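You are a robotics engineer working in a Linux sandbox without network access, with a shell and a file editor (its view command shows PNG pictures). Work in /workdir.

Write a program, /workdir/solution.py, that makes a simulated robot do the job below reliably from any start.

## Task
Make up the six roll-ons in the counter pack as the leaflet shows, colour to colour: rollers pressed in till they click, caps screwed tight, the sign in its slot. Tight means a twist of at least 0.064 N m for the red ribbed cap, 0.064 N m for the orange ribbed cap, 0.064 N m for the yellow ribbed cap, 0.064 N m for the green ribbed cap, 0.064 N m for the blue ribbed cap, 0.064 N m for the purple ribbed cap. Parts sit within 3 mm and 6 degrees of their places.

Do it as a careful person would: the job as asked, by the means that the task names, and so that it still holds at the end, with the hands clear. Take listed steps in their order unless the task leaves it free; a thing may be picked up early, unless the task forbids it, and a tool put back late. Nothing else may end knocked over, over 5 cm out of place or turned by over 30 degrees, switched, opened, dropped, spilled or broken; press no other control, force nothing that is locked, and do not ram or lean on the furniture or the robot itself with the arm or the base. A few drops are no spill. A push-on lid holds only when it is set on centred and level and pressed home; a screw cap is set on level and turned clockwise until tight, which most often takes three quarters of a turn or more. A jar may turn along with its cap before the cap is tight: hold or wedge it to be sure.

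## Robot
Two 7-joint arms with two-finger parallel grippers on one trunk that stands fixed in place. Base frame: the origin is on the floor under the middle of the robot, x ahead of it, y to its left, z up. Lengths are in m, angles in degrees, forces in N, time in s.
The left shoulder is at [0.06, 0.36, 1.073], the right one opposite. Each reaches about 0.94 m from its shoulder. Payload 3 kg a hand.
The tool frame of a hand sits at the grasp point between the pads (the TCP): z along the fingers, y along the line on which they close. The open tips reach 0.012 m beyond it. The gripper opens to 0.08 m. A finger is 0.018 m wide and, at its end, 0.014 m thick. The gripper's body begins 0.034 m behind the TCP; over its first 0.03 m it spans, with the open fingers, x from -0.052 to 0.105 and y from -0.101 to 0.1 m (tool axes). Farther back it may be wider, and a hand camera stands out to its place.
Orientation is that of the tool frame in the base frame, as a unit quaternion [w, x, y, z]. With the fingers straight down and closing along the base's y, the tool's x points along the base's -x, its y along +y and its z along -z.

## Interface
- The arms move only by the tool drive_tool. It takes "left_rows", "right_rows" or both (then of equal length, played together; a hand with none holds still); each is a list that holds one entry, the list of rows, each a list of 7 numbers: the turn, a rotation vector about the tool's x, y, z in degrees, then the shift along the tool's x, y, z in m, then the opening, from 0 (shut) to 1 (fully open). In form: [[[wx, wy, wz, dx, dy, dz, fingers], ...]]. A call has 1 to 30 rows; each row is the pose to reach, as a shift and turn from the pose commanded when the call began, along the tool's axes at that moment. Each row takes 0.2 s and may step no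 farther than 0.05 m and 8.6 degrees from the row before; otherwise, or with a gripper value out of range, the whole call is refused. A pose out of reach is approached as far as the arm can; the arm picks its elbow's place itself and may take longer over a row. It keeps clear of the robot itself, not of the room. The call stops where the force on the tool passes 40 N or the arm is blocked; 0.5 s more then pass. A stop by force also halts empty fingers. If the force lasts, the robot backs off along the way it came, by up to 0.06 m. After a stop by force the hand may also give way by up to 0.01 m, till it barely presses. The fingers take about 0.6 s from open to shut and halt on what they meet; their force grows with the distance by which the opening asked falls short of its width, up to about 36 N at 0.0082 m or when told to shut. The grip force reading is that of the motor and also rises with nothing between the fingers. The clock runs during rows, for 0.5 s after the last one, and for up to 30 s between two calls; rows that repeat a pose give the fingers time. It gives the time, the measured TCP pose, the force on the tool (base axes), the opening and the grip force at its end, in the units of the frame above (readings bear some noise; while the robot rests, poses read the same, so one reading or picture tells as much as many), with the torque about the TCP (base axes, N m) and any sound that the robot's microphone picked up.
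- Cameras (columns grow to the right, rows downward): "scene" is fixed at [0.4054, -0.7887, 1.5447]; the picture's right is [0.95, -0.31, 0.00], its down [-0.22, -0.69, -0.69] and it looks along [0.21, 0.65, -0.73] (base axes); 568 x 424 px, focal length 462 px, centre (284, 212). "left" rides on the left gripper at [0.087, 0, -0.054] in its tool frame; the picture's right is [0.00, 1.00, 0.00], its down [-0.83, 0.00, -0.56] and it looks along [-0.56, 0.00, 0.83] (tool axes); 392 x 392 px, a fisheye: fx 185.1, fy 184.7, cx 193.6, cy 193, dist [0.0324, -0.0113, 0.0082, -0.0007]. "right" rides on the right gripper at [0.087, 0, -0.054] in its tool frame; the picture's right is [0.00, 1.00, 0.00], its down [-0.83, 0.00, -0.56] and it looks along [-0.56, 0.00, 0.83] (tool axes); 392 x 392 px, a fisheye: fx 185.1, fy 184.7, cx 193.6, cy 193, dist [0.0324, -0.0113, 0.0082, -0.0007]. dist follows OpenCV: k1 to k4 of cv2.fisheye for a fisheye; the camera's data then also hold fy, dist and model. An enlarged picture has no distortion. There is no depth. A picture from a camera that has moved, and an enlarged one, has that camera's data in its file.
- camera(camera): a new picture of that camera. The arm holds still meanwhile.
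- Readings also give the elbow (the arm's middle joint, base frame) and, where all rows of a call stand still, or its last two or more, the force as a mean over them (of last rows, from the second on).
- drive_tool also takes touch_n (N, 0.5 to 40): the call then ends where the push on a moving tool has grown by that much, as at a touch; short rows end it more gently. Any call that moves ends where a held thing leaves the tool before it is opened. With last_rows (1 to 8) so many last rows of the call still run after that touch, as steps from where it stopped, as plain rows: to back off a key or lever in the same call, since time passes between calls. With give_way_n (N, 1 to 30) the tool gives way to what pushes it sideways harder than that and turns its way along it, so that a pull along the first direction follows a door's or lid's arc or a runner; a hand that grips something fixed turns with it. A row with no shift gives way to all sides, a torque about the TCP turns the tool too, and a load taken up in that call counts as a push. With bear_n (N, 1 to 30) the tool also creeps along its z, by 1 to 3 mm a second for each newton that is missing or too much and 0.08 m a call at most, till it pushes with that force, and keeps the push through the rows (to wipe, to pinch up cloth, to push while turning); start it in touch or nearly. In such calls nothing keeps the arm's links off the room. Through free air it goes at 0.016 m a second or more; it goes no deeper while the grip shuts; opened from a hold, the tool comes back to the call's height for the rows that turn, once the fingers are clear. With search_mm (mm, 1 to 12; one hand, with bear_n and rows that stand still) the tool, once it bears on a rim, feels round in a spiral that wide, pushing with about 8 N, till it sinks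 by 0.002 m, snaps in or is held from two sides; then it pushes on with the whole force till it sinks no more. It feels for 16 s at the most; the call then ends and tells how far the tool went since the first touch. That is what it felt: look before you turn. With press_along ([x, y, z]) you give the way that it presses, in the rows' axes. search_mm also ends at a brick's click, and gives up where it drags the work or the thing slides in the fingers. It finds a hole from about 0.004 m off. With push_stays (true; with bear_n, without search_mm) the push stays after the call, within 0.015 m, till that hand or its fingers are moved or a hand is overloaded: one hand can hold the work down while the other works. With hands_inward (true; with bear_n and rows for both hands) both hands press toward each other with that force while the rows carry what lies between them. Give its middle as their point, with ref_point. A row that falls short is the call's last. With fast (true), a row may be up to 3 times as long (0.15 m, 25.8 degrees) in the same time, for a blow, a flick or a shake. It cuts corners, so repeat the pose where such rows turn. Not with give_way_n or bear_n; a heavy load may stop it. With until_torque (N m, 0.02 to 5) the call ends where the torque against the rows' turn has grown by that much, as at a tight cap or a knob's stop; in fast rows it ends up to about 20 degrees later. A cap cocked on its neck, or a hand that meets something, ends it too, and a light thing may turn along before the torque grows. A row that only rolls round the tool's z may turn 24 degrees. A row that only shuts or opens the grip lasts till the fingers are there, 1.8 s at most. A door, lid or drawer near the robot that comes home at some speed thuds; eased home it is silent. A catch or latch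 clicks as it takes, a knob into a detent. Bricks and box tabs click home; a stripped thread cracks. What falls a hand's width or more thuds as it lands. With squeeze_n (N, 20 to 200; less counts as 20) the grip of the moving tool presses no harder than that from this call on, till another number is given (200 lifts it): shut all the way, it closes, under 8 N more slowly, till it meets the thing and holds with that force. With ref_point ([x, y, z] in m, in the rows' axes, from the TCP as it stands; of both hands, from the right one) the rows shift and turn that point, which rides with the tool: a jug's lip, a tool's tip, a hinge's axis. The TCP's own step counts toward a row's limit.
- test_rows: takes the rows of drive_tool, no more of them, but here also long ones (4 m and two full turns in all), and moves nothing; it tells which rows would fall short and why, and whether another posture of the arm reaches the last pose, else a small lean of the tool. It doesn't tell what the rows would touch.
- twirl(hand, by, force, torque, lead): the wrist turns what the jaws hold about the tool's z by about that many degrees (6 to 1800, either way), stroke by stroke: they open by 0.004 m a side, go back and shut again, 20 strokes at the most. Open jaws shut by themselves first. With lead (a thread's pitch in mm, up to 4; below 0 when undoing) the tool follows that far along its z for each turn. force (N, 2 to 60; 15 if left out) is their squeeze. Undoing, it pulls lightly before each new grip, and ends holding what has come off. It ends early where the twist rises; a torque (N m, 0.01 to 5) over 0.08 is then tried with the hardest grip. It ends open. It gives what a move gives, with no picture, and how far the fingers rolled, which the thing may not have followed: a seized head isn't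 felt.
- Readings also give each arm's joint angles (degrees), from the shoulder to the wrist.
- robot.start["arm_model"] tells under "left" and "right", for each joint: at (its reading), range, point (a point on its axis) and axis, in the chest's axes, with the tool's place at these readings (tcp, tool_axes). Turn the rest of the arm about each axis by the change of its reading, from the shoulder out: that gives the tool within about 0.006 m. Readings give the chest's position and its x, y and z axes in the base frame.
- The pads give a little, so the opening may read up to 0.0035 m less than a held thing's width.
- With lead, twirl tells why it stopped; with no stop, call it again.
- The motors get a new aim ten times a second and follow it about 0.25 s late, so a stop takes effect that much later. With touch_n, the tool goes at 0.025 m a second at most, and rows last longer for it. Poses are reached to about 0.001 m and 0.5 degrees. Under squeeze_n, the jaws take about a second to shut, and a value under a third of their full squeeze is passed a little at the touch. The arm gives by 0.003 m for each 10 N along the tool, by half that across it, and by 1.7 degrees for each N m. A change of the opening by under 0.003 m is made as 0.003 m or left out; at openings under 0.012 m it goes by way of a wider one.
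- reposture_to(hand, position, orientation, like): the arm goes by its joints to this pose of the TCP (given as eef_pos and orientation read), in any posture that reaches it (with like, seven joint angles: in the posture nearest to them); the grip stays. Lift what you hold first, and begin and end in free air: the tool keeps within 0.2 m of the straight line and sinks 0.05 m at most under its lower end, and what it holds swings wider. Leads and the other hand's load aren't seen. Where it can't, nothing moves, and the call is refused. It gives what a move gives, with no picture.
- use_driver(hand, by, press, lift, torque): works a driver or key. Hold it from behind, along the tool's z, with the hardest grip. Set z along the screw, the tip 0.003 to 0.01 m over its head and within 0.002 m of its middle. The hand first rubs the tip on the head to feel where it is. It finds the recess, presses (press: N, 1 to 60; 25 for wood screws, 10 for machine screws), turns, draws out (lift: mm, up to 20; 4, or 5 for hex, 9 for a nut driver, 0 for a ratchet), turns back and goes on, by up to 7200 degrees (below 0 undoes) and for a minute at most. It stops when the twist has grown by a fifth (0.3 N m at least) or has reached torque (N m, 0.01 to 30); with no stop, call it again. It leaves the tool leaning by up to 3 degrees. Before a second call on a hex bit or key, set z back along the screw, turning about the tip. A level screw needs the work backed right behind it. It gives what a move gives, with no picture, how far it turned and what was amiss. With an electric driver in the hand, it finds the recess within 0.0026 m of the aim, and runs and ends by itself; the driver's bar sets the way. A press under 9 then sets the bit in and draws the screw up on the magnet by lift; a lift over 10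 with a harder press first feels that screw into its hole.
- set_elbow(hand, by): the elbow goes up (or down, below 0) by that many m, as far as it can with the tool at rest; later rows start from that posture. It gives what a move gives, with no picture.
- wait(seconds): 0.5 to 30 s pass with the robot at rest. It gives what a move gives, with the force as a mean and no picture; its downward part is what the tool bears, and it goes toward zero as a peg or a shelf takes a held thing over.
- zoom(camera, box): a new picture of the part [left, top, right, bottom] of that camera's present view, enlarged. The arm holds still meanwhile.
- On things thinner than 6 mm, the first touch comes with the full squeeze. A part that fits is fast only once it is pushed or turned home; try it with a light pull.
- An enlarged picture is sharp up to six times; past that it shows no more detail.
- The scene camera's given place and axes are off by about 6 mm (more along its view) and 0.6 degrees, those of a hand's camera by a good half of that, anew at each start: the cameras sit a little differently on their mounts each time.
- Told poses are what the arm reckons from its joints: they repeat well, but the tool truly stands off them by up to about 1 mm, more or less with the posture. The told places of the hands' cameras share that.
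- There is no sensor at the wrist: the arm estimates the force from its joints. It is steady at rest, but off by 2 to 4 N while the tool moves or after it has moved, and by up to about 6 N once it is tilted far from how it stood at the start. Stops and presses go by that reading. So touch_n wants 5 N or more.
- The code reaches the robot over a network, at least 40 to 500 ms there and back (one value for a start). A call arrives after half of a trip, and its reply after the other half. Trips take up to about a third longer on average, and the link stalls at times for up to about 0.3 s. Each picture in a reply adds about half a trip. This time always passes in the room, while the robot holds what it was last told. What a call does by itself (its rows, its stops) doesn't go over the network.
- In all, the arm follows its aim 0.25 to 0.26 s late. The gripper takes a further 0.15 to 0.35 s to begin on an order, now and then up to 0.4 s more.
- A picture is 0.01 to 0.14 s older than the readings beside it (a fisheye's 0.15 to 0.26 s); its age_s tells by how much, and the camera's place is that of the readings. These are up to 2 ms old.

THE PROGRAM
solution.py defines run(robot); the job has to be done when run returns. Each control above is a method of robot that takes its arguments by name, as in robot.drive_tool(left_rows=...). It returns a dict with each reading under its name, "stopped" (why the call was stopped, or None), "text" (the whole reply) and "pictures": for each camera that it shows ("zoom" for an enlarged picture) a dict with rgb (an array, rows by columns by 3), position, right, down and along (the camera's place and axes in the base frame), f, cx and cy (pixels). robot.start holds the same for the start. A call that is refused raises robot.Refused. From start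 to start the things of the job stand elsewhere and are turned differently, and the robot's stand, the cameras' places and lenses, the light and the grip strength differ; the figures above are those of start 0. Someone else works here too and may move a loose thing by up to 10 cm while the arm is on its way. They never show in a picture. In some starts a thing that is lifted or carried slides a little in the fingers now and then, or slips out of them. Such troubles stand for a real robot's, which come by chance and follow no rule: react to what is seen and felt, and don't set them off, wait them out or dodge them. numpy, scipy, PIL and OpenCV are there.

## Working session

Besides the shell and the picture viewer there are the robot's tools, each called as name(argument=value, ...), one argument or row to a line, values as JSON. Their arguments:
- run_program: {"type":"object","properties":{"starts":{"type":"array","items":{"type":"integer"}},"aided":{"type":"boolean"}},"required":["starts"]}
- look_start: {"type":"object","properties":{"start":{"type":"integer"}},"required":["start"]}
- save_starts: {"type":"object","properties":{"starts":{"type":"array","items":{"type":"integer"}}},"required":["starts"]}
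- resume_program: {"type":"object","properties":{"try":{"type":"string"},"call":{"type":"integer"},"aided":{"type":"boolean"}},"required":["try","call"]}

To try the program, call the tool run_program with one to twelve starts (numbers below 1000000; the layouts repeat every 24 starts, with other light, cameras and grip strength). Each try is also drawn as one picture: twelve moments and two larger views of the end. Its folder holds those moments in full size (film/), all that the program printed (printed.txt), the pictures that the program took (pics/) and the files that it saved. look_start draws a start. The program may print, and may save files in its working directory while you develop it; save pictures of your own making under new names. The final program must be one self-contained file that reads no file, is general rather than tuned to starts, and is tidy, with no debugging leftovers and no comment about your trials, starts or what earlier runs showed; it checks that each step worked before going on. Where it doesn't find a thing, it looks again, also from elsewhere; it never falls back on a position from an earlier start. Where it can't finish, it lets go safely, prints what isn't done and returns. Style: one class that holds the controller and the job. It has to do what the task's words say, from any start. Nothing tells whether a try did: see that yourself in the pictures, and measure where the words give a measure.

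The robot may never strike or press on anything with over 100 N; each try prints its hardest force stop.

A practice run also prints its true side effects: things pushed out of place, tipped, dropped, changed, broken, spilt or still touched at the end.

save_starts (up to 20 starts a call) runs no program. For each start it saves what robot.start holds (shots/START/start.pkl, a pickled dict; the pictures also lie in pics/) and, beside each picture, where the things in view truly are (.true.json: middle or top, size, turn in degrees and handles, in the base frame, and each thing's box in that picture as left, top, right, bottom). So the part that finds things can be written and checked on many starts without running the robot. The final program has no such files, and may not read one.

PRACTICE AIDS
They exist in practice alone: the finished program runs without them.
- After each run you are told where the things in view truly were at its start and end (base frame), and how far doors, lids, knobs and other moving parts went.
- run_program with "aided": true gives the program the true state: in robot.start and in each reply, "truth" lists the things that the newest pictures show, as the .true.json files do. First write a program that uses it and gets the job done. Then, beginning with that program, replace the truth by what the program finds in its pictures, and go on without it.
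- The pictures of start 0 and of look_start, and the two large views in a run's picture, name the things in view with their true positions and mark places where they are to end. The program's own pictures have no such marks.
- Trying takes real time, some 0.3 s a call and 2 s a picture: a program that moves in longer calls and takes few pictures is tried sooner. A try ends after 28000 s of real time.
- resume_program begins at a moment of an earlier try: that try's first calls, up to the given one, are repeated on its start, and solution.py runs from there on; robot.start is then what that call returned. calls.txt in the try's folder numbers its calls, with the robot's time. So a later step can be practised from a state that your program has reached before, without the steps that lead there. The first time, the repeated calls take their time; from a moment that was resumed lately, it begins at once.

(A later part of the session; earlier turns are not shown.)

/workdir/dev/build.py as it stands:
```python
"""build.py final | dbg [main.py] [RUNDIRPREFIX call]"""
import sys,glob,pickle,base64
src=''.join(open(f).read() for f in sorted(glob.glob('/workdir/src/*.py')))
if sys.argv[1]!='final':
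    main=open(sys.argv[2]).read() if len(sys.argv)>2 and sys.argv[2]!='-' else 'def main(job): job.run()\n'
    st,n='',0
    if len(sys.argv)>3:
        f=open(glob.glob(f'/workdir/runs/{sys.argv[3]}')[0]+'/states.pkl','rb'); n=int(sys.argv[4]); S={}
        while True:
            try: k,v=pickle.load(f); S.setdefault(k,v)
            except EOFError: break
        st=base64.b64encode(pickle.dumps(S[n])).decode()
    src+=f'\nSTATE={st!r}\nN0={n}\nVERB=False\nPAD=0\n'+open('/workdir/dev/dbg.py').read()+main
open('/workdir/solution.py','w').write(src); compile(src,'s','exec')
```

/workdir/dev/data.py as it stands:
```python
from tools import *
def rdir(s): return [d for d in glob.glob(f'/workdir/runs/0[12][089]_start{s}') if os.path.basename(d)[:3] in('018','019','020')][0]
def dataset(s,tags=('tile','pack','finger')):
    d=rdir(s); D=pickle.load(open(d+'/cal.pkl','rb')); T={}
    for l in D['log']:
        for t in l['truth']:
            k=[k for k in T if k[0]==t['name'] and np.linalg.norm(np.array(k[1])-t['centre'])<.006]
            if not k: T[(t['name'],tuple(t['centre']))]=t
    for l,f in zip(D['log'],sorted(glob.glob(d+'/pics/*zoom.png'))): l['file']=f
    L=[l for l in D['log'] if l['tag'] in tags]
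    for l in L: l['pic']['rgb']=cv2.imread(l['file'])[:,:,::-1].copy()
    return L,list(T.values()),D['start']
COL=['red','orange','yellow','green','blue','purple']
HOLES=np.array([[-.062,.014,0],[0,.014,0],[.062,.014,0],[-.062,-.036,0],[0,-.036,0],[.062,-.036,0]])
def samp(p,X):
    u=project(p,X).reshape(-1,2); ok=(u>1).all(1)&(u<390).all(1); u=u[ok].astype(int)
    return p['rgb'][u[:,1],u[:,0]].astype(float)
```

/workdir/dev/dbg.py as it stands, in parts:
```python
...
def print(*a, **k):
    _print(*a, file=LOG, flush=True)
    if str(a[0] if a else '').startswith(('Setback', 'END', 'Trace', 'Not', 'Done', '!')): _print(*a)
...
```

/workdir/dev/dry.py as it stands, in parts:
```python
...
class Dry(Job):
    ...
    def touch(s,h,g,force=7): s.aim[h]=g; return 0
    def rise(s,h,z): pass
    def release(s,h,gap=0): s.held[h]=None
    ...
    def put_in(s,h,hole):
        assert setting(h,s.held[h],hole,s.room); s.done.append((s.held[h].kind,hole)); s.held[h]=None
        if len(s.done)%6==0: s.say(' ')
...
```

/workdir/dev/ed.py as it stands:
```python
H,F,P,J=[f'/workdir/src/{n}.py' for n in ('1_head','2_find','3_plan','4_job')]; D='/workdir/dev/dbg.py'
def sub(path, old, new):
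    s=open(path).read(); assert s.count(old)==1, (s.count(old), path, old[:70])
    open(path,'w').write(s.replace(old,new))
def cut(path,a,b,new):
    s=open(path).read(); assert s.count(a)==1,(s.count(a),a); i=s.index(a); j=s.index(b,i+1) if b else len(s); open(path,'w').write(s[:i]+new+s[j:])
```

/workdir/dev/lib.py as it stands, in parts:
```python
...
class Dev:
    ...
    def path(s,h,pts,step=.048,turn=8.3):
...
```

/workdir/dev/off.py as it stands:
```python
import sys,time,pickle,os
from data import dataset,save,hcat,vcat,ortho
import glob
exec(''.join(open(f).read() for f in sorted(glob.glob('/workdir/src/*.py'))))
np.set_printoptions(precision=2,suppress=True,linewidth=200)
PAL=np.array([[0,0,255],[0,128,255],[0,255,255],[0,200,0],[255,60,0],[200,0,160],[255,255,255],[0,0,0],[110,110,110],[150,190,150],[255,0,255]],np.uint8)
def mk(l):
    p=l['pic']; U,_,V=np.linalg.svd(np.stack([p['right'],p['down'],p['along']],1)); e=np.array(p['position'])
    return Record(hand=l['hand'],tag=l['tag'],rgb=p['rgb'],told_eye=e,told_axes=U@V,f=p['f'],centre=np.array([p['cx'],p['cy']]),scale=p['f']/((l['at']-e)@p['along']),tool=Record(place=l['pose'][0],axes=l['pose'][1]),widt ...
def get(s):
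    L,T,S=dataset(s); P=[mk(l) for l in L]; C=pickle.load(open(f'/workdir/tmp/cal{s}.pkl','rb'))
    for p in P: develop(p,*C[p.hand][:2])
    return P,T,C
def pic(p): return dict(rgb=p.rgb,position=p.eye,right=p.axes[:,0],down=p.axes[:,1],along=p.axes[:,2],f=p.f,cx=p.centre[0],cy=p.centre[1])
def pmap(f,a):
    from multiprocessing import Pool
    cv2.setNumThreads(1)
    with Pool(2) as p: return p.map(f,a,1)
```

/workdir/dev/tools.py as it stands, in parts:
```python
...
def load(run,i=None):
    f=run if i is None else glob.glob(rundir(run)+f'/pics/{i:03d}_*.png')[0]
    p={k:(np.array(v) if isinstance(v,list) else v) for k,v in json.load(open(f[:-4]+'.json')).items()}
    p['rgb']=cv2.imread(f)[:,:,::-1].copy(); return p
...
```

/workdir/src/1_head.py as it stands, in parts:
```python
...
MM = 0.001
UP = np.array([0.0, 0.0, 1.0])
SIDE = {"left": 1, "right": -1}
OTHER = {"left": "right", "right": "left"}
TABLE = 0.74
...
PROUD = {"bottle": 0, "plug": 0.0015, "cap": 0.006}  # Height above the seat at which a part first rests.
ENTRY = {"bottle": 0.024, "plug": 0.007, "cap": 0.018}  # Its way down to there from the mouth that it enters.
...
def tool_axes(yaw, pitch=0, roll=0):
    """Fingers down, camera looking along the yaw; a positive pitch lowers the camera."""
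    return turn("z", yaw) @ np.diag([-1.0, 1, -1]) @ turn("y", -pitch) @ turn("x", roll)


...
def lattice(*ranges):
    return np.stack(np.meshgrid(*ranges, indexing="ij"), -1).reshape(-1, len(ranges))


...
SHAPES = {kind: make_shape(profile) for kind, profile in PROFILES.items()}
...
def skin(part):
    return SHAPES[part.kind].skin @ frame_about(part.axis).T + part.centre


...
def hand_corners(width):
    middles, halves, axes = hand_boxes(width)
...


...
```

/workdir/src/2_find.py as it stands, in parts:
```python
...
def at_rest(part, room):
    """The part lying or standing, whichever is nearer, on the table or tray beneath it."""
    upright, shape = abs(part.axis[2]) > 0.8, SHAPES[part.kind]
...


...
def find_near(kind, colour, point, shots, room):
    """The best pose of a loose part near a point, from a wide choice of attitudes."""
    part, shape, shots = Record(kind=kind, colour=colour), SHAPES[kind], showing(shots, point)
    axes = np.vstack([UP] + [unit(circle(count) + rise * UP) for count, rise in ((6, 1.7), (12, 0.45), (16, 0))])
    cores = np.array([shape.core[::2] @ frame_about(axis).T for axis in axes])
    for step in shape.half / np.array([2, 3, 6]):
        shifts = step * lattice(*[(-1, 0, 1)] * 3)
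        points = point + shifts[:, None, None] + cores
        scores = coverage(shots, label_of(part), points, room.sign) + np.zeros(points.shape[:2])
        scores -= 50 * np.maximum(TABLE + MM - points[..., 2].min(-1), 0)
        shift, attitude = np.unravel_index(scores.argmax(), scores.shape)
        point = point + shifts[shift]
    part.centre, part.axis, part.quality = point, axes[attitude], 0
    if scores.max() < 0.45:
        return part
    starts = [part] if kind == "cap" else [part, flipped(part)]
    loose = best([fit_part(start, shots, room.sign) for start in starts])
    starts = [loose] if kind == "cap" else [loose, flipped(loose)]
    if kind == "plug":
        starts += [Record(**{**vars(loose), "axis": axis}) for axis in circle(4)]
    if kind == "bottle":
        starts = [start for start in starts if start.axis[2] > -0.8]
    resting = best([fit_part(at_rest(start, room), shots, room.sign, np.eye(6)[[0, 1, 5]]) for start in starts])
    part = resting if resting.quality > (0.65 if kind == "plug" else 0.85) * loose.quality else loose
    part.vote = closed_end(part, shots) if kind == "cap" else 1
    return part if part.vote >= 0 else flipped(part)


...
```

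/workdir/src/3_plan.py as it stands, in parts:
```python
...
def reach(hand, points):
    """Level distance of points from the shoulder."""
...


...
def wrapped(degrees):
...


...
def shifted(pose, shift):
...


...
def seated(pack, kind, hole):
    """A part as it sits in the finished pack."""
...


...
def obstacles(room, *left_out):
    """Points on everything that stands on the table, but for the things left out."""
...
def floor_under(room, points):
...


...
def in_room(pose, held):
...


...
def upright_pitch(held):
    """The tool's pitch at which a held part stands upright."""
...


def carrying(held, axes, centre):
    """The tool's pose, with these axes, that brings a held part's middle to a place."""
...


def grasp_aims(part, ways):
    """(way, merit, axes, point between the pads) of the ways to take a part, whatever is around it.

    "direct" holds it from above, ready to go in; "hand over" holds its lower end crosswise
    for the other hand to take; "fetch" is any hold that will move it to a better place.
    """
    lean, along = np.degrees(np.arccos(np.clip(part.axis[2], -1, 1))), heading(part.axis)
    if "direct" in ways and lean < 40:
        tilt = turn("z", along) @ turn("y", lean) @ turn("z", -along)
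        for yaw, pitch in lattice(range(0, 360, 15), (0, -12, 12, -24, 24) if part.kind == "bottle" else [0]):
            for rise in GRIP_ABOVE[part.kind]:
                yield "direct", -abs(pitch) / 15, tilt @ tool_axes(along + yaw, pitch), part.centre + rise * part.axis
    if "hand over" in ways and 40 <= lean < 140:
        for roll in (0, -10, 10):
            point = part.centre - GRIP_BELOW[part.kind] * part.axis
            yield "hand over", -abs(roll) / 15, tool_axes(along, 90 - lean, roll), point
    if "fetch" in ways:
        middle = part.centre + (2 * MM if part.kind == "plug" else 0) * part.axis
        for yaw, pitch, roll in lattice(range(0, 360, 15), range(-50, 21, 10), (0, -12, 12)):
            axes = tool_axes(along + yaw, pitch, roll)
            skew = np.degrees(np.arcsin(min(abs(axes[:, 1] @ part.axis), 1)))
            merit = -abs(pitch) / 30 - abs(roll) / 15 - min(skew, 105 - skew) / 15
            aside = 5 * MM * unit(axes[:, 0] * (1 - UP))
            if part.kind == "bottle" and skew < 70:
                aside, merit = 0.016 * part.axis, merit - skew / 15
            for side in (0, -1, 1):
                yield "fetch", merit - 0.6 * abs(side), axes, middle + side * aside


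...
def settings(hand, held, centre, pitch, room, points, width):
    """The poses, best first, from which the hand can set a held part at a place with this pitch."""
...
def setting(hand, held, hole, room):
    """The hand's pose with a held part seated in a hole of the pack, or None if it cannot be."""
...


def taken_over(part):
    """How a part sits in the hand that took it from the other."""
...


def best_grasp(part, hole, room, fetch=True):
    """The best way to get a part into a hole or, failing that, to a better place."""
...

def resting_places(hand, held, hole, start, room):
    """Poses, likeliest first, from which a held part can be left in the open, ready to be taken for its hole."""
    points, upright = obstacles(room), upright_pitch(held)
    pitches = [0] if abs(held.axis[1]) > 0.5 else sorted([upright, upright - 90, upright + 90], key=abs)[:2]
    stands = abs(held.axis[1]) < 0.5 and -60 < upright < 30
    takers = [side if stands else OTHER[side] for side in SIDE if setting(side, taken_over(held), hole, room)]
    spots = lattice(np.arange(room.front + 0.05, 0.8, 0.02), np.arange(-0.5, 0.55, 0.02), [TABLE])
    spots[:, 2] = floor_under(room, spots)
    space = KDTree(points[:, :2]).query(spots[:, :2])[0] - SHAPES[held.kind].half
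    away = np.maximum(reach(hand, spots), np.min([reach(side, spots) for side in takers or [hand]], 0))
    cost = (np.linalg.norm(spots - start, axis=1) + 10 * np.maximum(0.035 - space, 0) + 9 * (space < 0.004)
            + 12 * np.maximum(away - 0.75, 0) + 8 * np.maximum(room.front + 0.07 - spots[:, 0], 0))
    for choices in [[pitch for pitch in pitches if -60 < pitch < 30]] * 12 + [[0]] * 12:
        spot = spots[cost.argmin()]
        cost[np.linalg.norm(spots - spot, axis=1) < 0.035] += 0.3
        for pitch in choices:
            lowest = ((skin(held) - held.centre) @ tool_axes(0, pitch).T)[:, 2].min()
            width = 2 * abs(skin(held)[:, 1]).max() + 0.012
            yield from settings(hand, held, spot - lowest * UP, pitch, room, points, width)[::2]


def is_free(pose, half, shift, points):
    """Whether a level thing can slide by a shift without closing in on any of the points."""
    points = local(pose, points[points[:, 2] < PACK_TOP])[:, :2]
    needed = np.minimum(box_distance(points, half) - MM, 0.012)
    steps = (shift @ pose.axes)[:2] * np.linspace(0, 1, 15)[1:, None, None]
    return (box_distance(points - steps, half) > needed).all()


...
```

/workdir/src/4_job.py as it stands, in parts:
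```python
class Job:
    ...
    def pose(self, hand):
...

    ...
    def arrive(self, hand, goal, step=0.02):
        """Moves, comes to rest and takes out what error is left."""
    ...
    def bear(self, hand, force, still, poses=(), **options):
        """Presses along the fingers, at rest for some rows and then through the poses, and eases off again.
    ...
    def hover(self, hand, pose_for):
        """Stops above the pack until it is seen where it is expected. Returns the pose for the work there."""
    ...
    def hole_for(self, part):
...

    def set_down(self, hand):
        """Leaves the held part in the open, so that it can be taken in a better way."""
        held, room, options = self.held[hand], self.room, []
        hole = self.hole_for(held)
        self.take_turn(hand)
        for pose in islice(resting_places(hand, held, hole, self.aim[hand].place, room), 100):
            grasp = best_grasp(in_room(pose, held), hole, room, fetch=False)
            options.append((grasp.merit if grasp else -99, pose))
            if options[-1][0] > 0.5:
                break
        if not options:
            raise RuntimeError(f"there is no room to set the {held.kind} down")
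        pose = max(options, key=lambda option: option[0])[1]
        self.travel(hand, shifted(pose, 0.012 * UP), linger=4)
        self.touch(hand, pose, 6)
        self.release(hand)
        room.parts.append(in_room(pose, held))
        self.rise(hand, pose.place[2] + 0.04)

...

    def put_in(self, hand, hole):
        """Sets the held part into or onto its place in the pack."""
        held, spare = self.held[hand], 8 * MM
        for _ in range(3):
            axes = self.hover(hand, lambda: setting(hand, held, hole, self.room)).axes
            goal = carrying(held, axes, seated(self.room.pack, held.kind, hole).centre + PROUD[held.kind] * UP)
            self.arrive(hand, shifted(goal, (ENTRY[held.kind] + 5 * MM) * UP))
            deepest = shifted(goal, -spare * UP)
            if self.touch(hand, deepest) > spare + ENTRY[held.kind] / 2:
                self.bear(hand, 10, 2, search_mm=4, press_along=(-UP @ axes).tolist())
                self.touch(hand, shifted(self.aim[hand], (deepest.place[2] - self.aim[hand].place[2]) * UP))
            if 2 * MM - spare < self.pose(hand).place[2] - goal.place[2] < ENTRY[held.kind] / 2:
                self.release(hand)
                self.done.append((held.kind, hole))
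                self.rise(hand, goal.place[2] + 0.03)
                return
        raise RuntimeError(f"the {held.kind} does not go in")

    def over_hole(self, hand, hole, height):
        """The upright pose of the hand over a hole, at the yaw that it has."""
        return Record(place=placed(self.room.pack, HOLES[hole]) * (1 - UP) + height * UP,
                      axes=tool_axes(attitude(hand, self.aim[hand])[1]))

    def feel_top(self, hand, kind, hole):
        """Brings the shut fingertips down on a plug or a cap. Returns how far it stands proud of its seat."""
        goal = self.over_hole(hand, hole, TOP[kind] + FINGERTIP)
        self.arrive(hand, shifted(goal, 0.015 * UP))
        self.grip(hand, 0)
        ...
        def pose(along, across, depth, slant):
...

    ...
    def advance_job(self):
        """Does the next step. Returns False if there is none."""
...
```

```bash
cd /workdir; grep -E "clings|drag|seek|sight|grip" runs/042_start6/log.txt | cut -c1-130 | head -90; cat tmp/dry1.txt
```

```text
!  clings [966] True true y -7.2
  clings [970] False true y 0.1
  sight pack err [-0.1  0.6] 0.3 moved [ 2.1 -0.3] 0.2
  grip 20.5 F[1.1 1.6 0.5]
!  clings [984] True true y -7.9
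  clings [988] False true y -1.5
  sight pack err [-0.2 -0.1] -0.1 moved [2.1 0.7] 0.4
  grip 19.8 F[2.6 2.4 0.2]
  clings [1002] False true y 2.7
  sight pack err [0.3 0.4] -0.2 moved [ 0.5 -1.6] -0.8
  grip 19.8 F[2.4 0.9 1.1]
  clings [1016] False true y 2.2
  sight pack err [-0.1  0.1] -0.3 moved [ 0.4 -1.6] -0.9
  grip 19.8 F[1.8 1.4 0.5]
  clings [1030] False true y -0.9
  sight pack err [0.1 0.1] -0.2 moved [ 0.8 -0.1] -0.1
  grip 20.1 F[2.2 0.9 0.9]
  clings [1044] False true y 2.7
  sight pack err [0.5 0.1] -0.1 moved [-0.4 -2. ] -1.1
  grip 19.8 F[1.6 0.2 0.5]
  clings [1058] False true y 2.1
  sight pack err [0.6 0.2] -0.0 moved [-0.1 -2.1] -1.1
  grip 20.1 F[1.8 0.8 0.3]
  clings [1072] False true y 1.8
  sight pack err [0.3 0.6] -0.4 moved [ 0.3 -1.4] -0.7
  grip 20.1 F[ 1.4  1.5 -0.4]
  clings [1086] False true y 0.6
  sight pack err [ 0.2 -0. ] -0.1 moved [ 1.  -0.4] -0.3
  grip 20.1 F[2.6 1.3 0.7]
  clings [1100] False true y -1.2
  sight pack err [-0.1 -0.3] 0.1 moved [0.3 0.3] -0.2
  grip 19.8 F[ 2.2  1.2 -0.7]
  clings [1114] False true y -0.5
  sight pack err [ 0.5 -0.1] 0.2 moved [ 0.4 -0.3] -0.1
  grip 20.1 F[2.2 1.3 1.4]
  clings [1128] False true y 1.5
  sight pack err [ 0.3 -0.4] 0.1 moved [ 0.2 -1.6] -0.9
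  grip 20.1 F[1.8 2.6 0.3]
!  clings [1142] True true y 2.7
!  clings [1146] True true y -7.5
  clings [1150] False true y 0.5
  sight pack err [0.5 0.1] 0.3 moved [ 1.8 -0.6] -0.1
  grip 19.8 F[1.9 0.  2.3]
  clings [1164] False true y 0.1
  sight pack err [0.1 0. ] 0.4 moved [0.4 0.1] -0.1
  grip 19.8 F[1.5 0.9 0. ]
  clings [1178] False true y 0.9
  sight pack err [0.4 0.5] -0.4 moved [ 0.7 -0.5] -0.3
  grip 20.1 F[2.2 1.9 0.3]
  clings [1192] False true y 1.6
  sight pack err [ 0.1 -0. ] -0.5 moved [ 0.3 -1.5] -0.8
  grip 19.8 F[ 1.9  1.  -0.4]
  clings [1206] False true y 2.4
  sight pack err [-0.3  0.3] -0.3 moved [ 0.4 -2.4] -1.2
  grip 19.8 F[2.6 0.  1.9]
  clings [1220] False true y 1.7
[1221 t2691 c4 q28,-1] drag  [-10.  40.   0.] 0.0198
  grip 18.8 F[ 1.  -0.7  1.8]
[1229 t2711 c4 q-2,-1] seek_pack left
  sight pack err [-0.2 -0.3] -0.5 moved [-0.   0.2] 0.2
  grip 20.1 F[0.2 1.5 0.1]
!  clings [1246] True true y 7.1
  clings [1250] False true y 2.9
  sight pack err [ 0.2 -0.6] 0.3 moved [ 0.6 -1.7] -0.9
  grip 19.8 F[1.1 1.  1.4]
  clings [1264] False true y 3.0
  sight pack err [ 0.4 -0.5] 0.4 moved [-0.2 -2.1] -1.1
  grip 19.8 F[2.3 1.9 1.4]
  clings [1278] False true y 2.6
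  sight pack err [ 0.2 -0.6] -0.5 moved [ 0.2 -1.9] -1.1
  grip 20.1 F[2.6 1.6 0.1]
  clings [1292] False true y 2.6
  sight pack err [0.  0.6] -0.5 moved [ 0.2 -2.2] -0.9
  grip 19.8 F[1.6 1.3 0. ]
  clings [1306] False true y -0.0
[1307 t2887 c6 q34,-1] drag  [-40.  30.   0.] 0.02
  grip 19.1 F[2.3 1.2 0.8]
[1315 t2907 c6 q4,-1] seek_pack left
14: W[-3. -2.]DDDDFHTlG[-9.  0.]F(-0.7)D hf(-0.8)hfhF(-2.5)Hf(-3.0)hf(-3.8)h Hhfhf(-1.1)hh(-1.1)f(-1.6)h STlG[ 9. -0.] L0.699 R0.787 crowd -1 t88
15: W[-11. -11.]DDDDDFH hf(-0.9)hf(-0.9)hfhf(-2.4)hF(-5.4)f(-0.7)h Hhhh(-0.5)f(-2.6)hf(-2.4)h S L0.749 R0.807 crowd -1 t58
16: W[-6. -2.]DHDHHD dddhh(-2.4)f(-2.8)h HhhF(-1.3)Hf(-1.6)hf(-1.9)h S L0.659 R0.770 crowd -1 t45
17: W[-16. -12.]DDDDDD FHf(-0.7)hf(-1.3)hF(-2.3)HTrG[-9. -3.]fhF(-3.1)h HhhHfhf(-2.0)h STrG[9. 3.] L0.676 R0.802 crowd -1 t73
18: W[-8. -2.]W[0. 2.]DDHHF(-2.6)hTlG[-9.  0.]D(-1.2) hhf(-0.9)hf(-0.6)hfhf(-1.6)h h(-0.7)hhfhfhf(-1.2)h STlG[9. 0.] L0.770 R0.800 crowd -1 t41
19: W[-2.  3.]W[-11.  -1.]H(-0.8)DDDDH HHHfhfhf(-2.6)h HHhfhfhFH S L0.662 R0.782 crowd -1 t27
20: W[-5.  0.]DDDDDFH h(-0.7)hfhfhf(-1.3)hf(-2.3)h hhfhf(-1.6)hf(-1.7)hf(-2.6)h S L0.763 R0.759 crowd -1 t39
21: W[-4. -5.]DDDDDD hhfhfhfhf(-2.0)h hhh(-0.7)hf(-0.6)hfh S L0.727 R0.769 crowd -1 t24
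22: W[-8. -1.]DDDDFHTlG[-9. -1.]F(-0.7)H HHhhf(-1.6)hf(-3.4)h hhFhf(-0.6)hf(-1.9)hf(-2.0)h STlG[9. 1.] L0.685 R0.818 crowd -1 t49
23: W[-7. -1.]DDDD(-0.6)DF(-1.9)H f(-0.6)hf(-0.9)hfhf(-1.3)hf(-1.7)hf(-3.9)h hhhF(-0.6)Hf(-0.9)Hf(-1.6)h S L0.758 R0.772 crowd -1 t64
8: W[-8. -1.]HDDD(-0.6)DTlG[-9.  1.]FH hffhF(-0.8)HffffffffffffffffffffffffffffffffffffffffffffLOOPTlG[ 9. -1.] L0.704 R0.767 crowd 0 t705
```

```bash
cd /workdir/dev; export OMP_NUM_THREADS=1 OPENBLAS_NUM_THREADS=1; cat > t20.py <<'E'
from dry import *
class X(Dry):
    def set_down(s,h):
        held=s.held[h]; t0=time.time()
        pickle.dump((s.room,held,h,s.aim[h],s.hole_for(held)),open(f'/workdir/tmp/sd{K}.pkl','wb'))
        print(K,'held',held.kind,held.centre*1e3,held.axis,'upright %.0f'%upright_pitch(held),'from',s.aim[h].place,'hole',s.hole_for(held),flush=True)
        super().set_down(h); p=s.room.parts[-1]; print('   ->',p.centre,p.axis,'t%.0f'%(time.time()-t0),flush=True)
        s.n=getattr(s,'n',0)+1
        if time.time()-t0>12: raise RuntimeError('slow')
def two(k):
    global K; K=k
    j=X(pickle.load(open(f'/workdir/tmp/sc{k}.pkl','rb')))
    try:
        while j.advance_job(): pass
    except RuntimeError as e: print(k,e,''.join(j.o))
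pmap(two,[8,9])
E
timeout 500 python3 t20.py
```

```text
8 held bottle [0.95 0.   5.4 ] [-0.98 -0.    0.17] upright 100 from [0.87 0.44 0.76] hole 4
   -> [0.78 0.28 0.75] [ 1.  0. -0.] t0
9 held plug [ 5.  -0.   6.8] [-0.  1.  0.] upright 180 from [ 0.64 -0.15  0.76] hole 3
   -> [ 0.79 -0.22  0.75] [0. 1. 0.] t0
8 held plug [0.  0.  3.6] [0. 0. 1.] upright -180 from [ 0.56 -0.34  0.75] hole 2
9 held plug [-7.  -0.   6.8] [ 1. -0.  0.] upright -90 from [ 0.78 -0.15  0.76] hole 2
   -> [ 0.79 -0.22  0.75] [-1.  0.  0.] t0
9 held plug [ 5.52 -0.    6.8 ] [-0.  1.  0.] upright 180 from [ 0.61 -0.03  0.75] hole 1
   -> [ 0.79 -0.22  0.75] [0. 1. 0.] t1
   -> [ 0.7  -0.44  0.75] [ 0.  0. -1.] t9
8 held plug [ 2.  -0.   6.8] [-1.  0.  0.] upright 90 from [ 0.59 -0.17  0.76] hole 2
9 held plug [-1.38  0.   10.39] [ 0. -1.  0.] upright -180 from [ 0.86 -0.02  0.76] hole 0
   -> [ 0.74 -0.18  0.75] [1. 0. 0.] t0
   -> [ 0.79 -0.2   0.75] [ 0.34 -0.94  0.  ] t2
8 held plug [-0.   0.   6.8] [-0. -1.  0.] upright 180 from [ 0.6  -0.12  0.76] hole 4
   -> [0.76 0.1  0.75] [-0.17 -0.98  0.  ] t1
9 held cap [0.  0.  3.5] [1. 0. 0.] upright -90 from [ 0.78 -0.14  0.76] hole 3
   -> [ 0.79 -0.2   0.76] [-1.  0.  0.] t0
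8 held plug [ 5.  -0.   3.6] [0. 0. 1.] upright -180 from [ 0.69 -0.28  0.76] hole 1
9 held cap [0.   0.   9.32] [-1.  0. -0.] upright 90 from [ 0.8  -0.01  0.76] hole 1
   -> [ 0.71 -0.04  0.75] [0.34 0.94 0.  ] t0
   -> [ 0.78 -0.4   0.75] [ 0.  0. -1.] t12
9 held cap [-0.85  0.    4.81] [-0.98  0.   -0.17] upright 80 from [ 0.85 -0.22  0.76] hole 4
   -> [ 0.79 -0.22  0.76] [0.17 0.98 0.  ] t0
8 held plug [0.  0.  3.8] [0. 0. 1.] upright -180 from [ 0.7  -0.44  0.75] hole 1
9 held cap [-5.   0.   3.5] [ 1. -0.  0.] upright -90 from [ 0.59 -0.15  0.75] hole 0
   -> [0.63 0.2  0.75] [0.87 0.5  0.  ] t2
   -> [ 0.66 -0.36  0.75] [ 0.  0. -1.] t12
8 held plug [0.  0.  3.8] [0. 0. 1.] upright -180 from [ 0.66 -0.36  0.75] hole 1
9 held cap [-7.99 -0.    1.75] [-0.  1. -0.] upright 0 from [ 0.91 -0.18  0.76] hole 5
   -> [ 0.66 -0.48  0.75] [ 0.  0. -1.] t12
8 held plug [0.  0.  3.8] [0. 0. 1.] upright -180 from [ 0.66 -0.48  0.75] hole 1
   -> [ 0.74 -0.44  0.75] [ 0.  0. -1.] t12
8 held plug [0.  0.  3.8] [0. 0. 1.] upright -180 from [ 0.74 -0.44  0.75] hole 1
   -> [ 0.62 -0.44  0.75] [ 0.  0. -1.] t12
8 held plug [0.  0.  3.8] [0. 0. 1.] upright -180 from [ 0.62 -0.44  0.75] hole 1
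   -> [ 0.66 -0.36  0.75] [ 0.  0. -1.] t12
8 held plug [0.  0.  3.8] [0. 0. 1.] upright -180 from [ 0.66 -0.36  0.75] hole 1
   -> [ 0.66 -0.48  0.75] [ 0.  0. -1.] t12
8 held plug [0.  0.  3.8] [0. 0. 1.] upright -180 from [ 0.66 -0.48  0.75] hole 1
   -> [ 0.74 -0.44  0.75] [ 0.  0. -1.] t12
8 slow W[-8. -1.]HDDD(-0.6)DTlG[-9.  1.]FH hffhF(-0.8)Hffffffff
9 there is no room to set the cap down W[-11.  -9.]DDDDHD(-0.6) hhf(-0.6)hfhf(-1.6)hTrG[-0. -4.]f(-4.4)h fhf(-0.6)hfhF(-1.6)Hf(-2.7)
```

```bash
cd /workdir/dev; export OMP_NUM_THREADS=1 OPENBLAS_NUM_THREADS=1; cat > t21.py <<'E'
from off import *
from collections import Counter
C=Counter()
for s in range(24):
    L,T,S=dataset(s)
    for t in T:
        for k in SHAPES:
            if k in t['name']: C[k,int(round(t['tilt']/15)*15)]+=1
    room=pickle.load(open(f'/workdir/tmp/sc{s}.pkl','rb'))
    for p in room.parts:
        if p.axis[2]<-.5 or (p.kind!='bottle' and p.axis[2]>.5):
            t=min(T,key=lambda t:np.linalg.norm(p.centre-t['centre'])); print(s,p.kind,p.centre,p.axis,'q%.2f'%p.quality,t['name'],t['centre'],t['tilt'])
print(sorted(C.items()))
E
python3 t21.py
```

```text
8 plug [ 0.56 -0.34  0.75] [ 0.  0. -1.] q0.61 roller plug [0.563, -0.337, 0.747] 90
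8 plug [ 0.69 -0.29  0.76] [ 0.  0. -1.] q0.56 roller plug [0.689, -0.29, 0.753] 90
16 plug [ 0.76 -0.2   0.76] [0. 0. 1.] q0.41 roller plug [0.763, -0.203, 0.753] 90
16 plug [ 0.66 -0.26  0.76] [0. 0. 1.] q0.41 roller plug [0.763, -0.203, 0.753] 90
16 plug [ 0.61 -0.25  0.76] [0. 0. 1.] q0.35 roller plug [0.548, -0.21, 0.747] 90
[(('bottle', 0), 107), (('bottle', 30), 3), (('bottle', 75), 6), (('bottle', 90), 28), (('cap', 90), 96), (('plug', 90), 98), (('plug', 135), 1)]
```

```bash
cd /workdir && python3 - <<'E'
import sys; sys.path.insert(0,'/workdir/dev')
from ed import *
sub(F,'''    if kind == "bottle":
        starts = [start''','''    if kind != "cap":
        starts = [start''')
cut(P,'def resting_places(','def is_free(','''def resting_pitches(held):
    """The tool's pitches at which a held part, once let go, stands upright or comes to lie."""
    if abs(held.axis[1]) > 0.5:
        return [0]
    pitches = []
    for offset, tolerance in ((0, 0), (90, 35), (-90, 35)):
        wanted = wrapped(upright_pitch(held) + offset)
        pitch = np.clip(wanted, -50, 28)
        pitches += [pitch] * (abs(pitch - wanted) <= tolerance)
    return sorted(pitches, key=abs) or [0]


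def resting_places(hand, held, hole, start, room):
    """Poses, likeliest first, from which a held part can be left in the open, ready to be taken for its hole."""
    points, pitches, width = obstacles(room), resting_pitches(held), 2 * abs(skin(held)[:, 1]).max() + 0.012
    stands = (tool_axes(0, pitches[0]) @ held.axis)[2] > 0.9
    takers = [side if stands else OTHER[side] for side in SIDE if setting(side, taken_over(held), hole, room)]
    spots = lattice(np.arange(room.front + 0.05, 0.8, 0.02), np.arange(-0.5, 0.55, 0.02), [TABLE])
    spots[:, 2] = floor_under(room, spots)
    space = KDTree(points[:, :2]).query(spots[:, :2])[0] - SHAPES[held.kind].half
    away = np.maximum(reach(hand, spots), np.min([reach(side, spots) for side in takers or [hand]], 0))
    cost = (np.linalg.norm(spots - start, axis=1) + 10 * np.maximum(0.035 - space, 0) + 9 * (space < 0.004)
            + 12 * np.maximum(away - 0.75, 0) + 8 * np.maximum(room.front + 0.07 - spots[:, 0], 0))
    for _ in range(16):
        spot = spots[cost.argmin()]
        cost[np.linalg.norm(spots - spot, axis=1) < 0.035] += 0.3
        for pitch in pitches:
            lowest = np.vstack([skin(held), hand_corners(width).reshape(-1, 3)]) - held.centre
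            depths = -lowest @ tool_axes(0, pitch)[2]
            height = max(depths[:len(skin(held))].max(), depths[len(skin(held)):].max() + 1.5 * MM)
            yield from settings(hand, held, spot + height * UP, pitch, room, points, width)[::2]


''')
sub(P,'''            lowest = np.vstack([skin(held), hand_corners(width).reshape(-1, 3)]) - held.centre
            depths = -lowest @ tool_axes(0, pitch)[2]
            height = max(depths[:len(skin(held))].max(), depths[len(skin(held)):].max() + 1.5 * MM)
''','''            down = -tool_axes(0, pitch)[2]
            height = max((skin(held) @ down).max(), (hand_corners(width) @ down).max() + 1.5 * MM) - held.centre @ down
''')
sub(P,'''        for yaw, pitch, roll in lattice(range(0, 360, 15), range(-50, 21, 10), (0, -12, 12)):
''','''        pitches = range(-50, 21, 10) if lean < 150 else (-50, -40, 20)  # What stands on its head is to be laid down.
        for yaw, pitch, roll in lattice(range(0, 360, 15), pitches, (0, -12, 12)):
''')
sub(J,'grasp = best_grasp(in_room(pose, held), hole, room, fetch=False)','grasp = best_grasp(at_rest(in_room(pose, held), room), hole, room, fetch=False)')
sub(J,'room.parts.append(in_room(pose, held))','room.parts.append(at_rest(in_room(pose, held), room))')
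E
cd dev; export OMP_NUM_THREADS=1 OPENBLAS_NUM_THREADS=1; timeout 500 python3 dry.py "[8,9,16,1]"
```

```text
8: W[-8. -1.]HDDD(-0.6)DTlG[-9.  1.]F FAIL all last):
  File "/workdir/dev/dry.py", line 41, in one
    while j.advance_job():
          ~~~~~~~~~~~~~^^
  File "<string>", line 1721, in advance_job
  File "<string>", line 1652, in advance
  File "<string>", line 1429, in set_down
  File "<string>", line 877, in resting_places
  File "<string>", line 871, in resting_pitches
TypeError: can't multiply sequence by non-int of type 'numpy.bool'
 L0.704 R0.767 crowd 0 t8
9: W[-11.  -9.]DDDDHD(-0.6) hhf(-0.6)hf FAIL all last):
  File "/workdir/dev/dry.py", line 41, in one
    while j.advance_job():
          ~~~~~~~~~~~~~^^
  File "<string>", line 1721, in advance_job
  File "<string>", line 1652, in advance
  File "<string>", line 1429, in set_down
  File "<string>", line 877, in resting_places
  File "<string>", line 871, in resting_pitches
TypeError: can't multiply sequence by non-int of type 'numpy.bool'
 L0.752 R0.812 crowd 0 t12
16: W[-6. -2.]DHDHHD dddhh(-2.4)f(-2.8) FAIL all last):
  File "/workdir/dev/dry.py", line 41, in one
    while j.advance_job():
          ~~~~~~~~~~~~~^^
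  File "<string>", line 1721, in advance_job
  File "<string>", line 1652, in advance
  File "<string>", line 1429, in set_down
  File "<string>", line 877, in resting_places
  File "<string>", line 871, in resting_pitches
TypeError: can't multiply sequence by non-int of type 'numpy.bool'
 L0.659 R0.770 crowd 0 t9
1: W[-14.  -6.]DDDDHTlG[-9.  0.]D(-1.3) hf FAIL all last):
  File "/workdir/dev/dry.py", line 41, in one
    while j.advance_job():
          ~~~~~~~~~~~~~^^
  File "<string>", line 1721, in advance_job
  File "<string>", line 1652, in advance
  File "<string>", line 1429, in set_down
  File "<string>", line 877, in resting_places
  File "<string>", line 871, in resting_pitches
TypeError: can't multiply sequence by non-int of type 'numpy.bool'
 L0.707 R0.814 crowd 0 t11
```

```bash
cd /workdir && python3 - <<'E'
import sys; sys.path.insert(0,'/workdir/dev')
from ed import *
sub(P,'''        pitches += [pitch] * (abs(pitch - wanted) <= tolerance)
''','''        if abs(pitch - wanted) <= tolerance:
            pitches.append(pitch)
''')
E
cd dev; export OMP_NUM_THREADS=1 OPENBLAS_NUM_THREADS=1; timeout 500 python3 dry.py "[8,9,16,1]"
```

```text
8: W[-8. -1.]HDDD(-0.6)DTlG[-9.  1.]FH hfhfhF(-0.8)HfhF(-2.0)f(-3.5)h Hhhfhfhf(-1.8)h STlG[ 9. -1.] L0.704 R0.767 crowd -1 t59
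9: W[-11.  -9.]DDDDHD(-0.6) hhf(-0.6)hfhf(-1.6)hTrG[-0. -4.]f(-4.4)h fhf(-0.6)hfhF(-1.6)Hf(-2.7)hh(-3.2) TlG[-9.  0.]STrG[0. 4.]TlG[9. 0.] L0.752 R0.812 crowd -1 t95
16: W[-6. -2.]DHDHHD dddhh(-2.4)f(-2.8)h HhhF(-1.3)Hf(-1.6)hf(-1.9)h S L0.659 R0.770 crowd -1 t44
1: W[-14.  -6.]DDDDHTlG[-9.  0.]D(-1.3) hfhf(-0.6)hfhF(-2.4)hf(-4.5)f(-1.2)h hhhfhfhF(-1.1)H STlG[9. 0.] L0.707 R0.814 crowd -1 t47
```

```bash
cd /workdir && python3 - <<'E'
import sys; sys.path.insert(0,'/workdir/dev')
from ed import *
cut(J,'    def put_in(self, hand, hole):','    def over_hole(','''    def put_in(self, hand, hole):
        """Sets the held part into or onto its place in the pack."""
        held = self.held[hand]
        for _ in range(3):
            axes = self.hover(hand, lambda: setting(hand, held, hole, self.room)).axes
            goal = carrying(held, axes, seated(self.room.pack, held.kind, hole).centre + PROUD[held.kind] * UP)
            self.arrive(hand, shifted(goal, (ENTRY[held.kind] + 5 * MM) * UP))
            try:
                if self.lower_in(hand, goal, ENTRY[held.kind]):
                    self.release(hand)
                    self.rise(hand, goal.place[2] + 0.03)
                    return
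            finally:
                if not self.held[hand]:  # Also if it slipped out down there: pressing, or the next survey, tells.
                    self.done.append((held.kind, hole))
        raise RuntimeError(f"the {held.kind} does not go in")

    def lower_in(self, hand, goal, entry):
        """Lowers the held part by touch, feeling round if it meets a rim. Returns whether it is in."""
        spare = 8 * MM
        deepest = shifted(goal, -spare * UP)
        if self.touch(hand, deepest) > spare + entry / 2:
            self.bear(hand, 10, 2, search_mm=4, press_along=(-UP @ goal.axes).tolist())
            self.touch(hand, shifted(self.aim[hand], (deepest.place[2] - self.aim[hand].place[2]) * UP))
        return 2 * MM - spare < self.pose(hand).place[2] - goal.place[2] < entry / 2

''')
E
python3 dev/build.py dbg
```

```text
(no output)
```

run_program(
  starts=[0,1,3,5,6,8,9,11,12,13,14,17],
  aided=true,
)

```text
start 0: the program ran to its end; ended at 3121 s after 1419 calls; force stops 0; side effects: none; picture: runs/043_start0/film.png
truly, at the start (base frame, m): counter pack middle [0.683, -0.066, 0.755], turned 71.0 degrees; red slim bottle middle [0.76, 0.17, 0.756], turned 178.0 degrees; orange slim bottle middle [0.611, 0.29, 0.778], turned -165.0 degrees; yellow slim bottle middle [0.762, 0.333, 0.778], turned 135.0 degrees; green slim bottle middle [0.607, 0.369, 0.778], turned 92.0 degrees; blue slim bottle middle [0.546, 0.139, 0.772], turned 137.0 degrees; purple slim bottle middle [0.721, 0.117, 0.757], turned -21.0 degrees; black sign middle [0.813, 0.26, 0.805], turned -89.0 degrees; roller plug middle [0.594, -0.32, 0.753], turned 84.0 degrees; red ribbed cap middle [0.579, -0.462, 0.756], turned -164.0 degrees;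 roller plug middle [0.826, -0.223, 0.747], turned 122.0 degrees; orange ribbed cap middle [0.731, -0.475, 0.757], turned -111.0 degrees; roller plug middle [0.545, -0.249, 0.747], turned 64.0 degrees; yellow ribbed cap middle [0.659, -0.223, 0.75], turned 170.0 degrees; roller plug middle [0.676, -0.274, 0.753], turned -108.0 degrees; green ribbed cap middle [0.811, -0.516, 0.75], turned 95.0 degrees
truly, at the end (base frame, m): counter pack middle [0.655, -0.052, 0.755], turned 71.0 degrees; red slim bottle middle [0.622, -0.106, 0.778], turned -98.0 degrees; orange slim bottle middle [0.642, -0.048, 0.778], turned 57.0 degrees; yellow slim bottle middle [0.662, 0.011, 0.778], turned 167.0 degrees; green slim bottle middle [0.67, -0.122, 0.778], turned -53.0 degrees; blue slim bottle middle [0.689, -0.064, 0.778], turned 15.0 degrees; purple slim bottle middle [0.71, -0.005, 0.778], turned -117.0 degrees; black sign middle [0.607, -0.036, 0.807], turned 71.0 degrees; roller plug middle [0.642, -0.048, 0.813], turned 132.0 degrees; red ribbed cap middle [0.622, -0.106, 0.814], turned 6.0 degrees; orange ribbed cap middle [0.642, -0.048, 0.814], turned 35.0 degrees; roller plug middle [0.689, -0.064, 0.813], turned -58.0 degrees; yellow ribbed cap middle [0.662, 0.011, 0.814], turned -12.0 degrees; roller plug middle [0.71, -0.005, 0.813], turned -7.0 degrees; green ribbed cap middle [0.67, -0.122, 0.814], turned -11.0 degrees; roller plug middle [0.622, -0.106, 0.813], turned 20.0 degrees
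! presence cap5 0.15 done=False
!  sight pack err [-0.7  0. ] -0.3 moved [0.  0.1] 0.0 HELD plug [ 0.6  0.2 -3.4] tilt 2 (est 0)
!  clings [873] True true y 6.6
!  clings [1131] True true y None
! presence bottle3 0.73 done=True
Done.
END 1419 calls t 3121.2 cpu 119 done 18 fast 12 sign True

start 1: the program ran to its end; ended at 3162 s after 1564 calls; force stops 0; side effects: none; picture: runs/043_start1/film.png
truly, at the start (base frame, m): counter pack middle [0.8, 0.139, 0.755], turned 72.0 degrees; red slim bottle middle [0.913, 0.488, 0.772], turned 129.0 degrees; orange slim bottle middle [0.596, 0.434, 0.772], turned -155.0 degrees; yellow slim bottle middle [0.626, 0.351, 0.756], turned 2.0 degrees; green slim bottle middle [0.655, 0.413, 0.778], turned 123.0 degrees; blue slim bottle middle [0.739, 0.335, 0.778], turned 81.0 degrees; purple slim bottle middle [0.659, 0.374, 0.778], turned -56.0 degrees; black sign middle [0.851, 0.435, 0.805], turned -90.0 degrees; roller plug middle [0.83, -0.224, 0.753], turned 71.0 degrees; red ribbed cap middle [0.586, -0.045, 0.75], turned -110.0 degrees; roller plug middle [0.678, -0.29, 0.753], turned 4.0 degrees; orange ribbed cap middle [0.805, -0.084, 0.757], turned -175.0 degrees; roller plug middle [0.693, -0.075, 0.753], turned 91.0 degrees; yellow ribbed cap middle [0.764, -0.213, 0.757], turned 180.0 degrees; roller plug middle [0.907, -0.247, 0.747], turned 5.0 degrees; green ribbed cap middle [0.762, -0.324, 0.75], turned -58.0 degrees
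truly, at the end (base frame, m): counter pack middle [0.666, 0.075, 0.755], turned 73.0 degrees; red slim bottle middle [0.634, 0.02, 0.778], turned 120.0 degrees; orange slim bottle middle [0.652, 0.079, 0.778], turned 108.0 degrees; yellow slim bottle middle [0.671, 0.139, 0.778], turned 29.0 degrees; green slim bottle middle [0.682, 0.005, 0.778], turned -63.0 degrees; blue slim bottle middle [0.7, 0.065, 0.778], turned 70.0 degrees; purple slim bottle middle [0.718, 0.124, 0.778], turned -94.0 degrees; black sign middle [0.619, 0.09, 0.807], turned 72.0 degrees; red ribbed cap middle [0.634, 0.02, 0.814], turned 20.0 degrees; roller plug middle [0.634, 0.02, 0.813], turned 19.0 degrees; orange ribbed cap middle [0.652, 0.079, 0.814], turned -40.0 degrees; roller plug middle [0.7, 0.065, 0.813], turned 160.0 degrees; yellow ribbed cap middle [0.671, 0.139, 0.814], turned -5.0 degrees; green ribbed cap middle [0.682, 0.005, 0.814], turned 8.0 degrees; roller plug middle [0.718, 0.124, 0.813], turned 23.0 degrees; blue ribbed cap middle [0.7, 0.065, 0.814], turned 113.0 degrees
! presence bottle1 0.20 done=False
! presence bottle2 0.35 done=False
! presence bottle4 0.21 done=False
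! presence bottle5 0.17 done=False
! presence cap1 0.22 done=False
! presence cap2 0.16 done=False
! presence bottle5 0.71 done=True
! presence cap0 0.13 done=False
! presence cap1 0.15 done=False
! presence cap2 0.23 done=False
!  clings [886] True true y None
!  clings [890] True true y None
!  clings [1160] True true y -6.8
!  clings [1183] True true y None
!  clings [1187] True true y None
!  clings [1191] True true y None
Done.
END 1564 calls t 3162.3 cpu 142 done 18 fast 12 sign True

start 3: the program ran to its end; ended at 3626 s after 1831 calls; force stops 0; side effects: none; picture: runs/043_start3/film.png
truly, at the start (base frame, m): counter pack middle [0.729, 0.082, 0.755], turned -102.0 degrees; red slim bottle middle [0.804, 0.493, 0.778], turned -17.0 degrees; orange slim bottle middle [0.834, 0.337, 0.778], turned 11.0 degrees; green slim bottle middle [0.833, 0.553, 0.756], turned -84.0 degrees; blue slim bottle middle [0.717, 0.249, 0.772], turned 171.0 degrees; purple slim bottle middle [0.766, 0.3, 0.782], turned 27.0 degrees; black sign middle [0.841, 0.436, 0.805], turned -84.0 degrees; roller plug middle [0.602, -0.258, 0.747], turned -52.0 degrees; red ribbed cap middle [0.927, -0.361, 0.75], turned -5.0 degrees; roller plug middle [0.753, -0.114, 0.753], turned -138.0 degrees; orange ribbed cap middle [0.79, -0.206, 0.757], turned -102.0 degrees; roller plug middle [0.665, -0.315, 0.753], turned 12.0 degrees; yellow ribbed cap middle [0.719, -0.065, 0.75], turned 34.0 degrees; roller plug middle [0.819, -0.124, 0.753], turned -79.0 degrees; green ribbed cap middle [0.651, -0.135, 0.757], turned -151.0 degrees; roller plug middle [0.913, -0.226, 0.747], turned -75.0 degrees
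truly, at the end (base frame, m): counter pack middle [0.655, 0.079, 0.755], turned -103.0 degrees; red slim bottle middle [0.682, 0.136, 0.778], turned 157.0 degrees; orange slim bottle middle [0.669, 0.075, 0.778], turned 159.0 degrees; yellow slim bottle middle [0.655, 0.015, 0.778], turned 32.0 degrees; green slim bottle middle [0.634, 0.147, 0.778], turned -58.0 degrees; blue slim bottle middle [0.619, 0.086, 0.778], turned 21.0 degrees; purple slim bottle middle [0.606, 0.026, 0.778], turned 43.0 degrees; black sign middle [0.704, 0.067, 0.807], turned -103.0 degrees; roller plug middle [0.634, 0.147, 0.813], turned -3.0 degrees; red ribbed cap middle [0.682, 0.136, 0.814], turned 0.0 degrees; orange ribbed cap middle [0.669, 0.075, 0.814], turned 18.0 degrees; roller plug middle [0.669, 0.075, 0.813], turned -8.0 degrees; yellow ribbed cap middle [0.655, 0.015, 0.814], turned -44.0 degrees; green ribbed cap middle [0.634, 0.147, 0.814], turned -40.0 degrees; blue ribbed cap middle [0.619, 0.086, 0.814], turned 1.0 degrees; purple ribbed cap middle [0.606, 0.026, 0.814], turned -13.0 degrees
! presence bottle0 0.15 done=False
! presence bottle2 0.21 done=False
! presence bottle3 0.12 done=False
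! presence cap0 0.13 done=False
! presence cap1 0.14 done=False
Setback: the grip on the plug reads 12.8 mm.
! presence bottle2 0.73 done=True
! presence bottle3 0.67 done=True
! presence bottle5 0.64 done=True
! presence cap0 0.13 done=False
! presence cap1 0.13 done=False
Setback: the grip on the cap reads 0.0 mm.
! presence bottle0 0.53 done=True
! presence bottle3 0.40 done=True
! presence bottle4 0.65 done=True
Setback: the cap slipped out of the fingers.
! presence bottle0 0.53 done=True
! presence bottle3 0.40 done=True
! presence bottle4 0.60 done=True
!  clings [1354] True true y None
!  clings [1453] True true y None
!  clings [1457] True true y None
Done.
END 1831 calls t 3625.7 cpu 219 done 18 fast 12 sign True

start 5: the program ran to its end; ended at 2030 s after 1036 calls; force stops 0; side effects: none; picture: runs/043_start5/film.png
truly, at the start (base frame, m): counter pack middle [0.648, 0.12, 0.755], turned 166.0 degrees; red slim bottle middle [0.649, 0.31, 0.75], turned -14.0 degrees; orange slim bottle middle [0.728, 0.286, 0.772], turned -41.0 degrees; yellow slim bottle middle [0.607, 0.417, 0.756], turned -17.0 degrees; green slim bottle middle [0.891, 0.393, 0.75], turned -105.0 degrees; blue slim bottle middle [0.651, 0.542, 0.778], turned 43.0 degrees; purple slim bottle middle [0.641, 0.462, 0.778], turned 46.0 degrees; black sign middle [0.82, 0.445, 0.805], turned -104.0 degrees; roller plug middle [0.725, -0.064, 0.753], turned -62.0 degrees; red ribbed cap middle [0.861, -0.267, 0.751], turned -24.0 degrees; roller plug middle [0.644, -0.03, 0.747], turned 141.0 degrees; orange ribbed cap middle [0.595, -0.082, 0.756], turned -9.0 degrees; yellow ribbed cap middle [0.754, -0.215, 0.757], turned -116.0 degrees; roller plug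 middle [0.902, -0.194, 0.747], turned 17.0 degrees; green ribbed cap middle [0.816, -0.15, 0.757], turned 107.0 degrees; roller plug middle [0.568, -0.027, 0.747], turned -53.0 degrees
truly, at the end (base frame, m): counter pack middle [0.628, 0.06, 0.755], turned 166.0 degrees; red slim bottle middle [0.685, 0.031, 0.778], turned -101.0 degrees; orange slim bottle middle [0.624, 0.046, 0.778], turned 168.0 degrees; yellow slim bottle middle [0.564, 0.06, 0.778], turned 88.0 degrees; green slim bottle middle [0.696, 0.08, 0.778], turned 44.0 degrees; blue slim bottle middle [0.636, 0.094, 0.778], turned -107.0 degrees; purple slim bottle middle [0.576, 0.109, 0.778], turned -103.0 degrees; black sign middle [0.733, 0.467, 0.805], turned -104.0 degrees; roller plug middle [0.788, -0.12, 0.753], turned -101.0 degrees; red ribbed cap middle [0.861, -0.267, 0.751], turned -24.0 degrees; roller plug middle [0.644, -0.03, 0.747], turned 141.0 degrees; orange ribbed cap middle [0.595, -0.082, 0.756], turned -9.0 degrees; yellow ribbed cap middle [0.754, -0.215, 0.757], turned -116.0 degrees; green ribbed cap middle [0.816, -0.15, 0.757], turned 107.0 degrees; roller plug middle [0.685, 0.031, 0.813], turned 33.0 degrees; blue ribbed cap middle [0.714, -0.23, 0.757], turned 101.0 degrees
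! presence bottle2 0.22 done=False
! presence bottle4 0.12 done=False
! presence bottle5 0.17 done=False
! presence bottle4 0.65 done=True
! presence bottle5 0.36 done=True
! presence cap1 0.12 done=False
! presence cap2 0.13 done=False
Setback: the fingers met something beside the plug.
! presence bottle3 0.03 done=True
! presence bottle4 0.68 done=True
! presence bottle5 0.33 done=True
! presence cap0 0.12 done=False
! presence cap2 0.12 done=False
Setback: the plug is not where it was.
! presence bottle3 0.28 done=True
! presence bottle4 0.69 done=True
! presence bottle5 0.35 done=True
! presence cap1 0.13 done=False
! presence cap2 0.15 done=False
Setback: the plug has moved.
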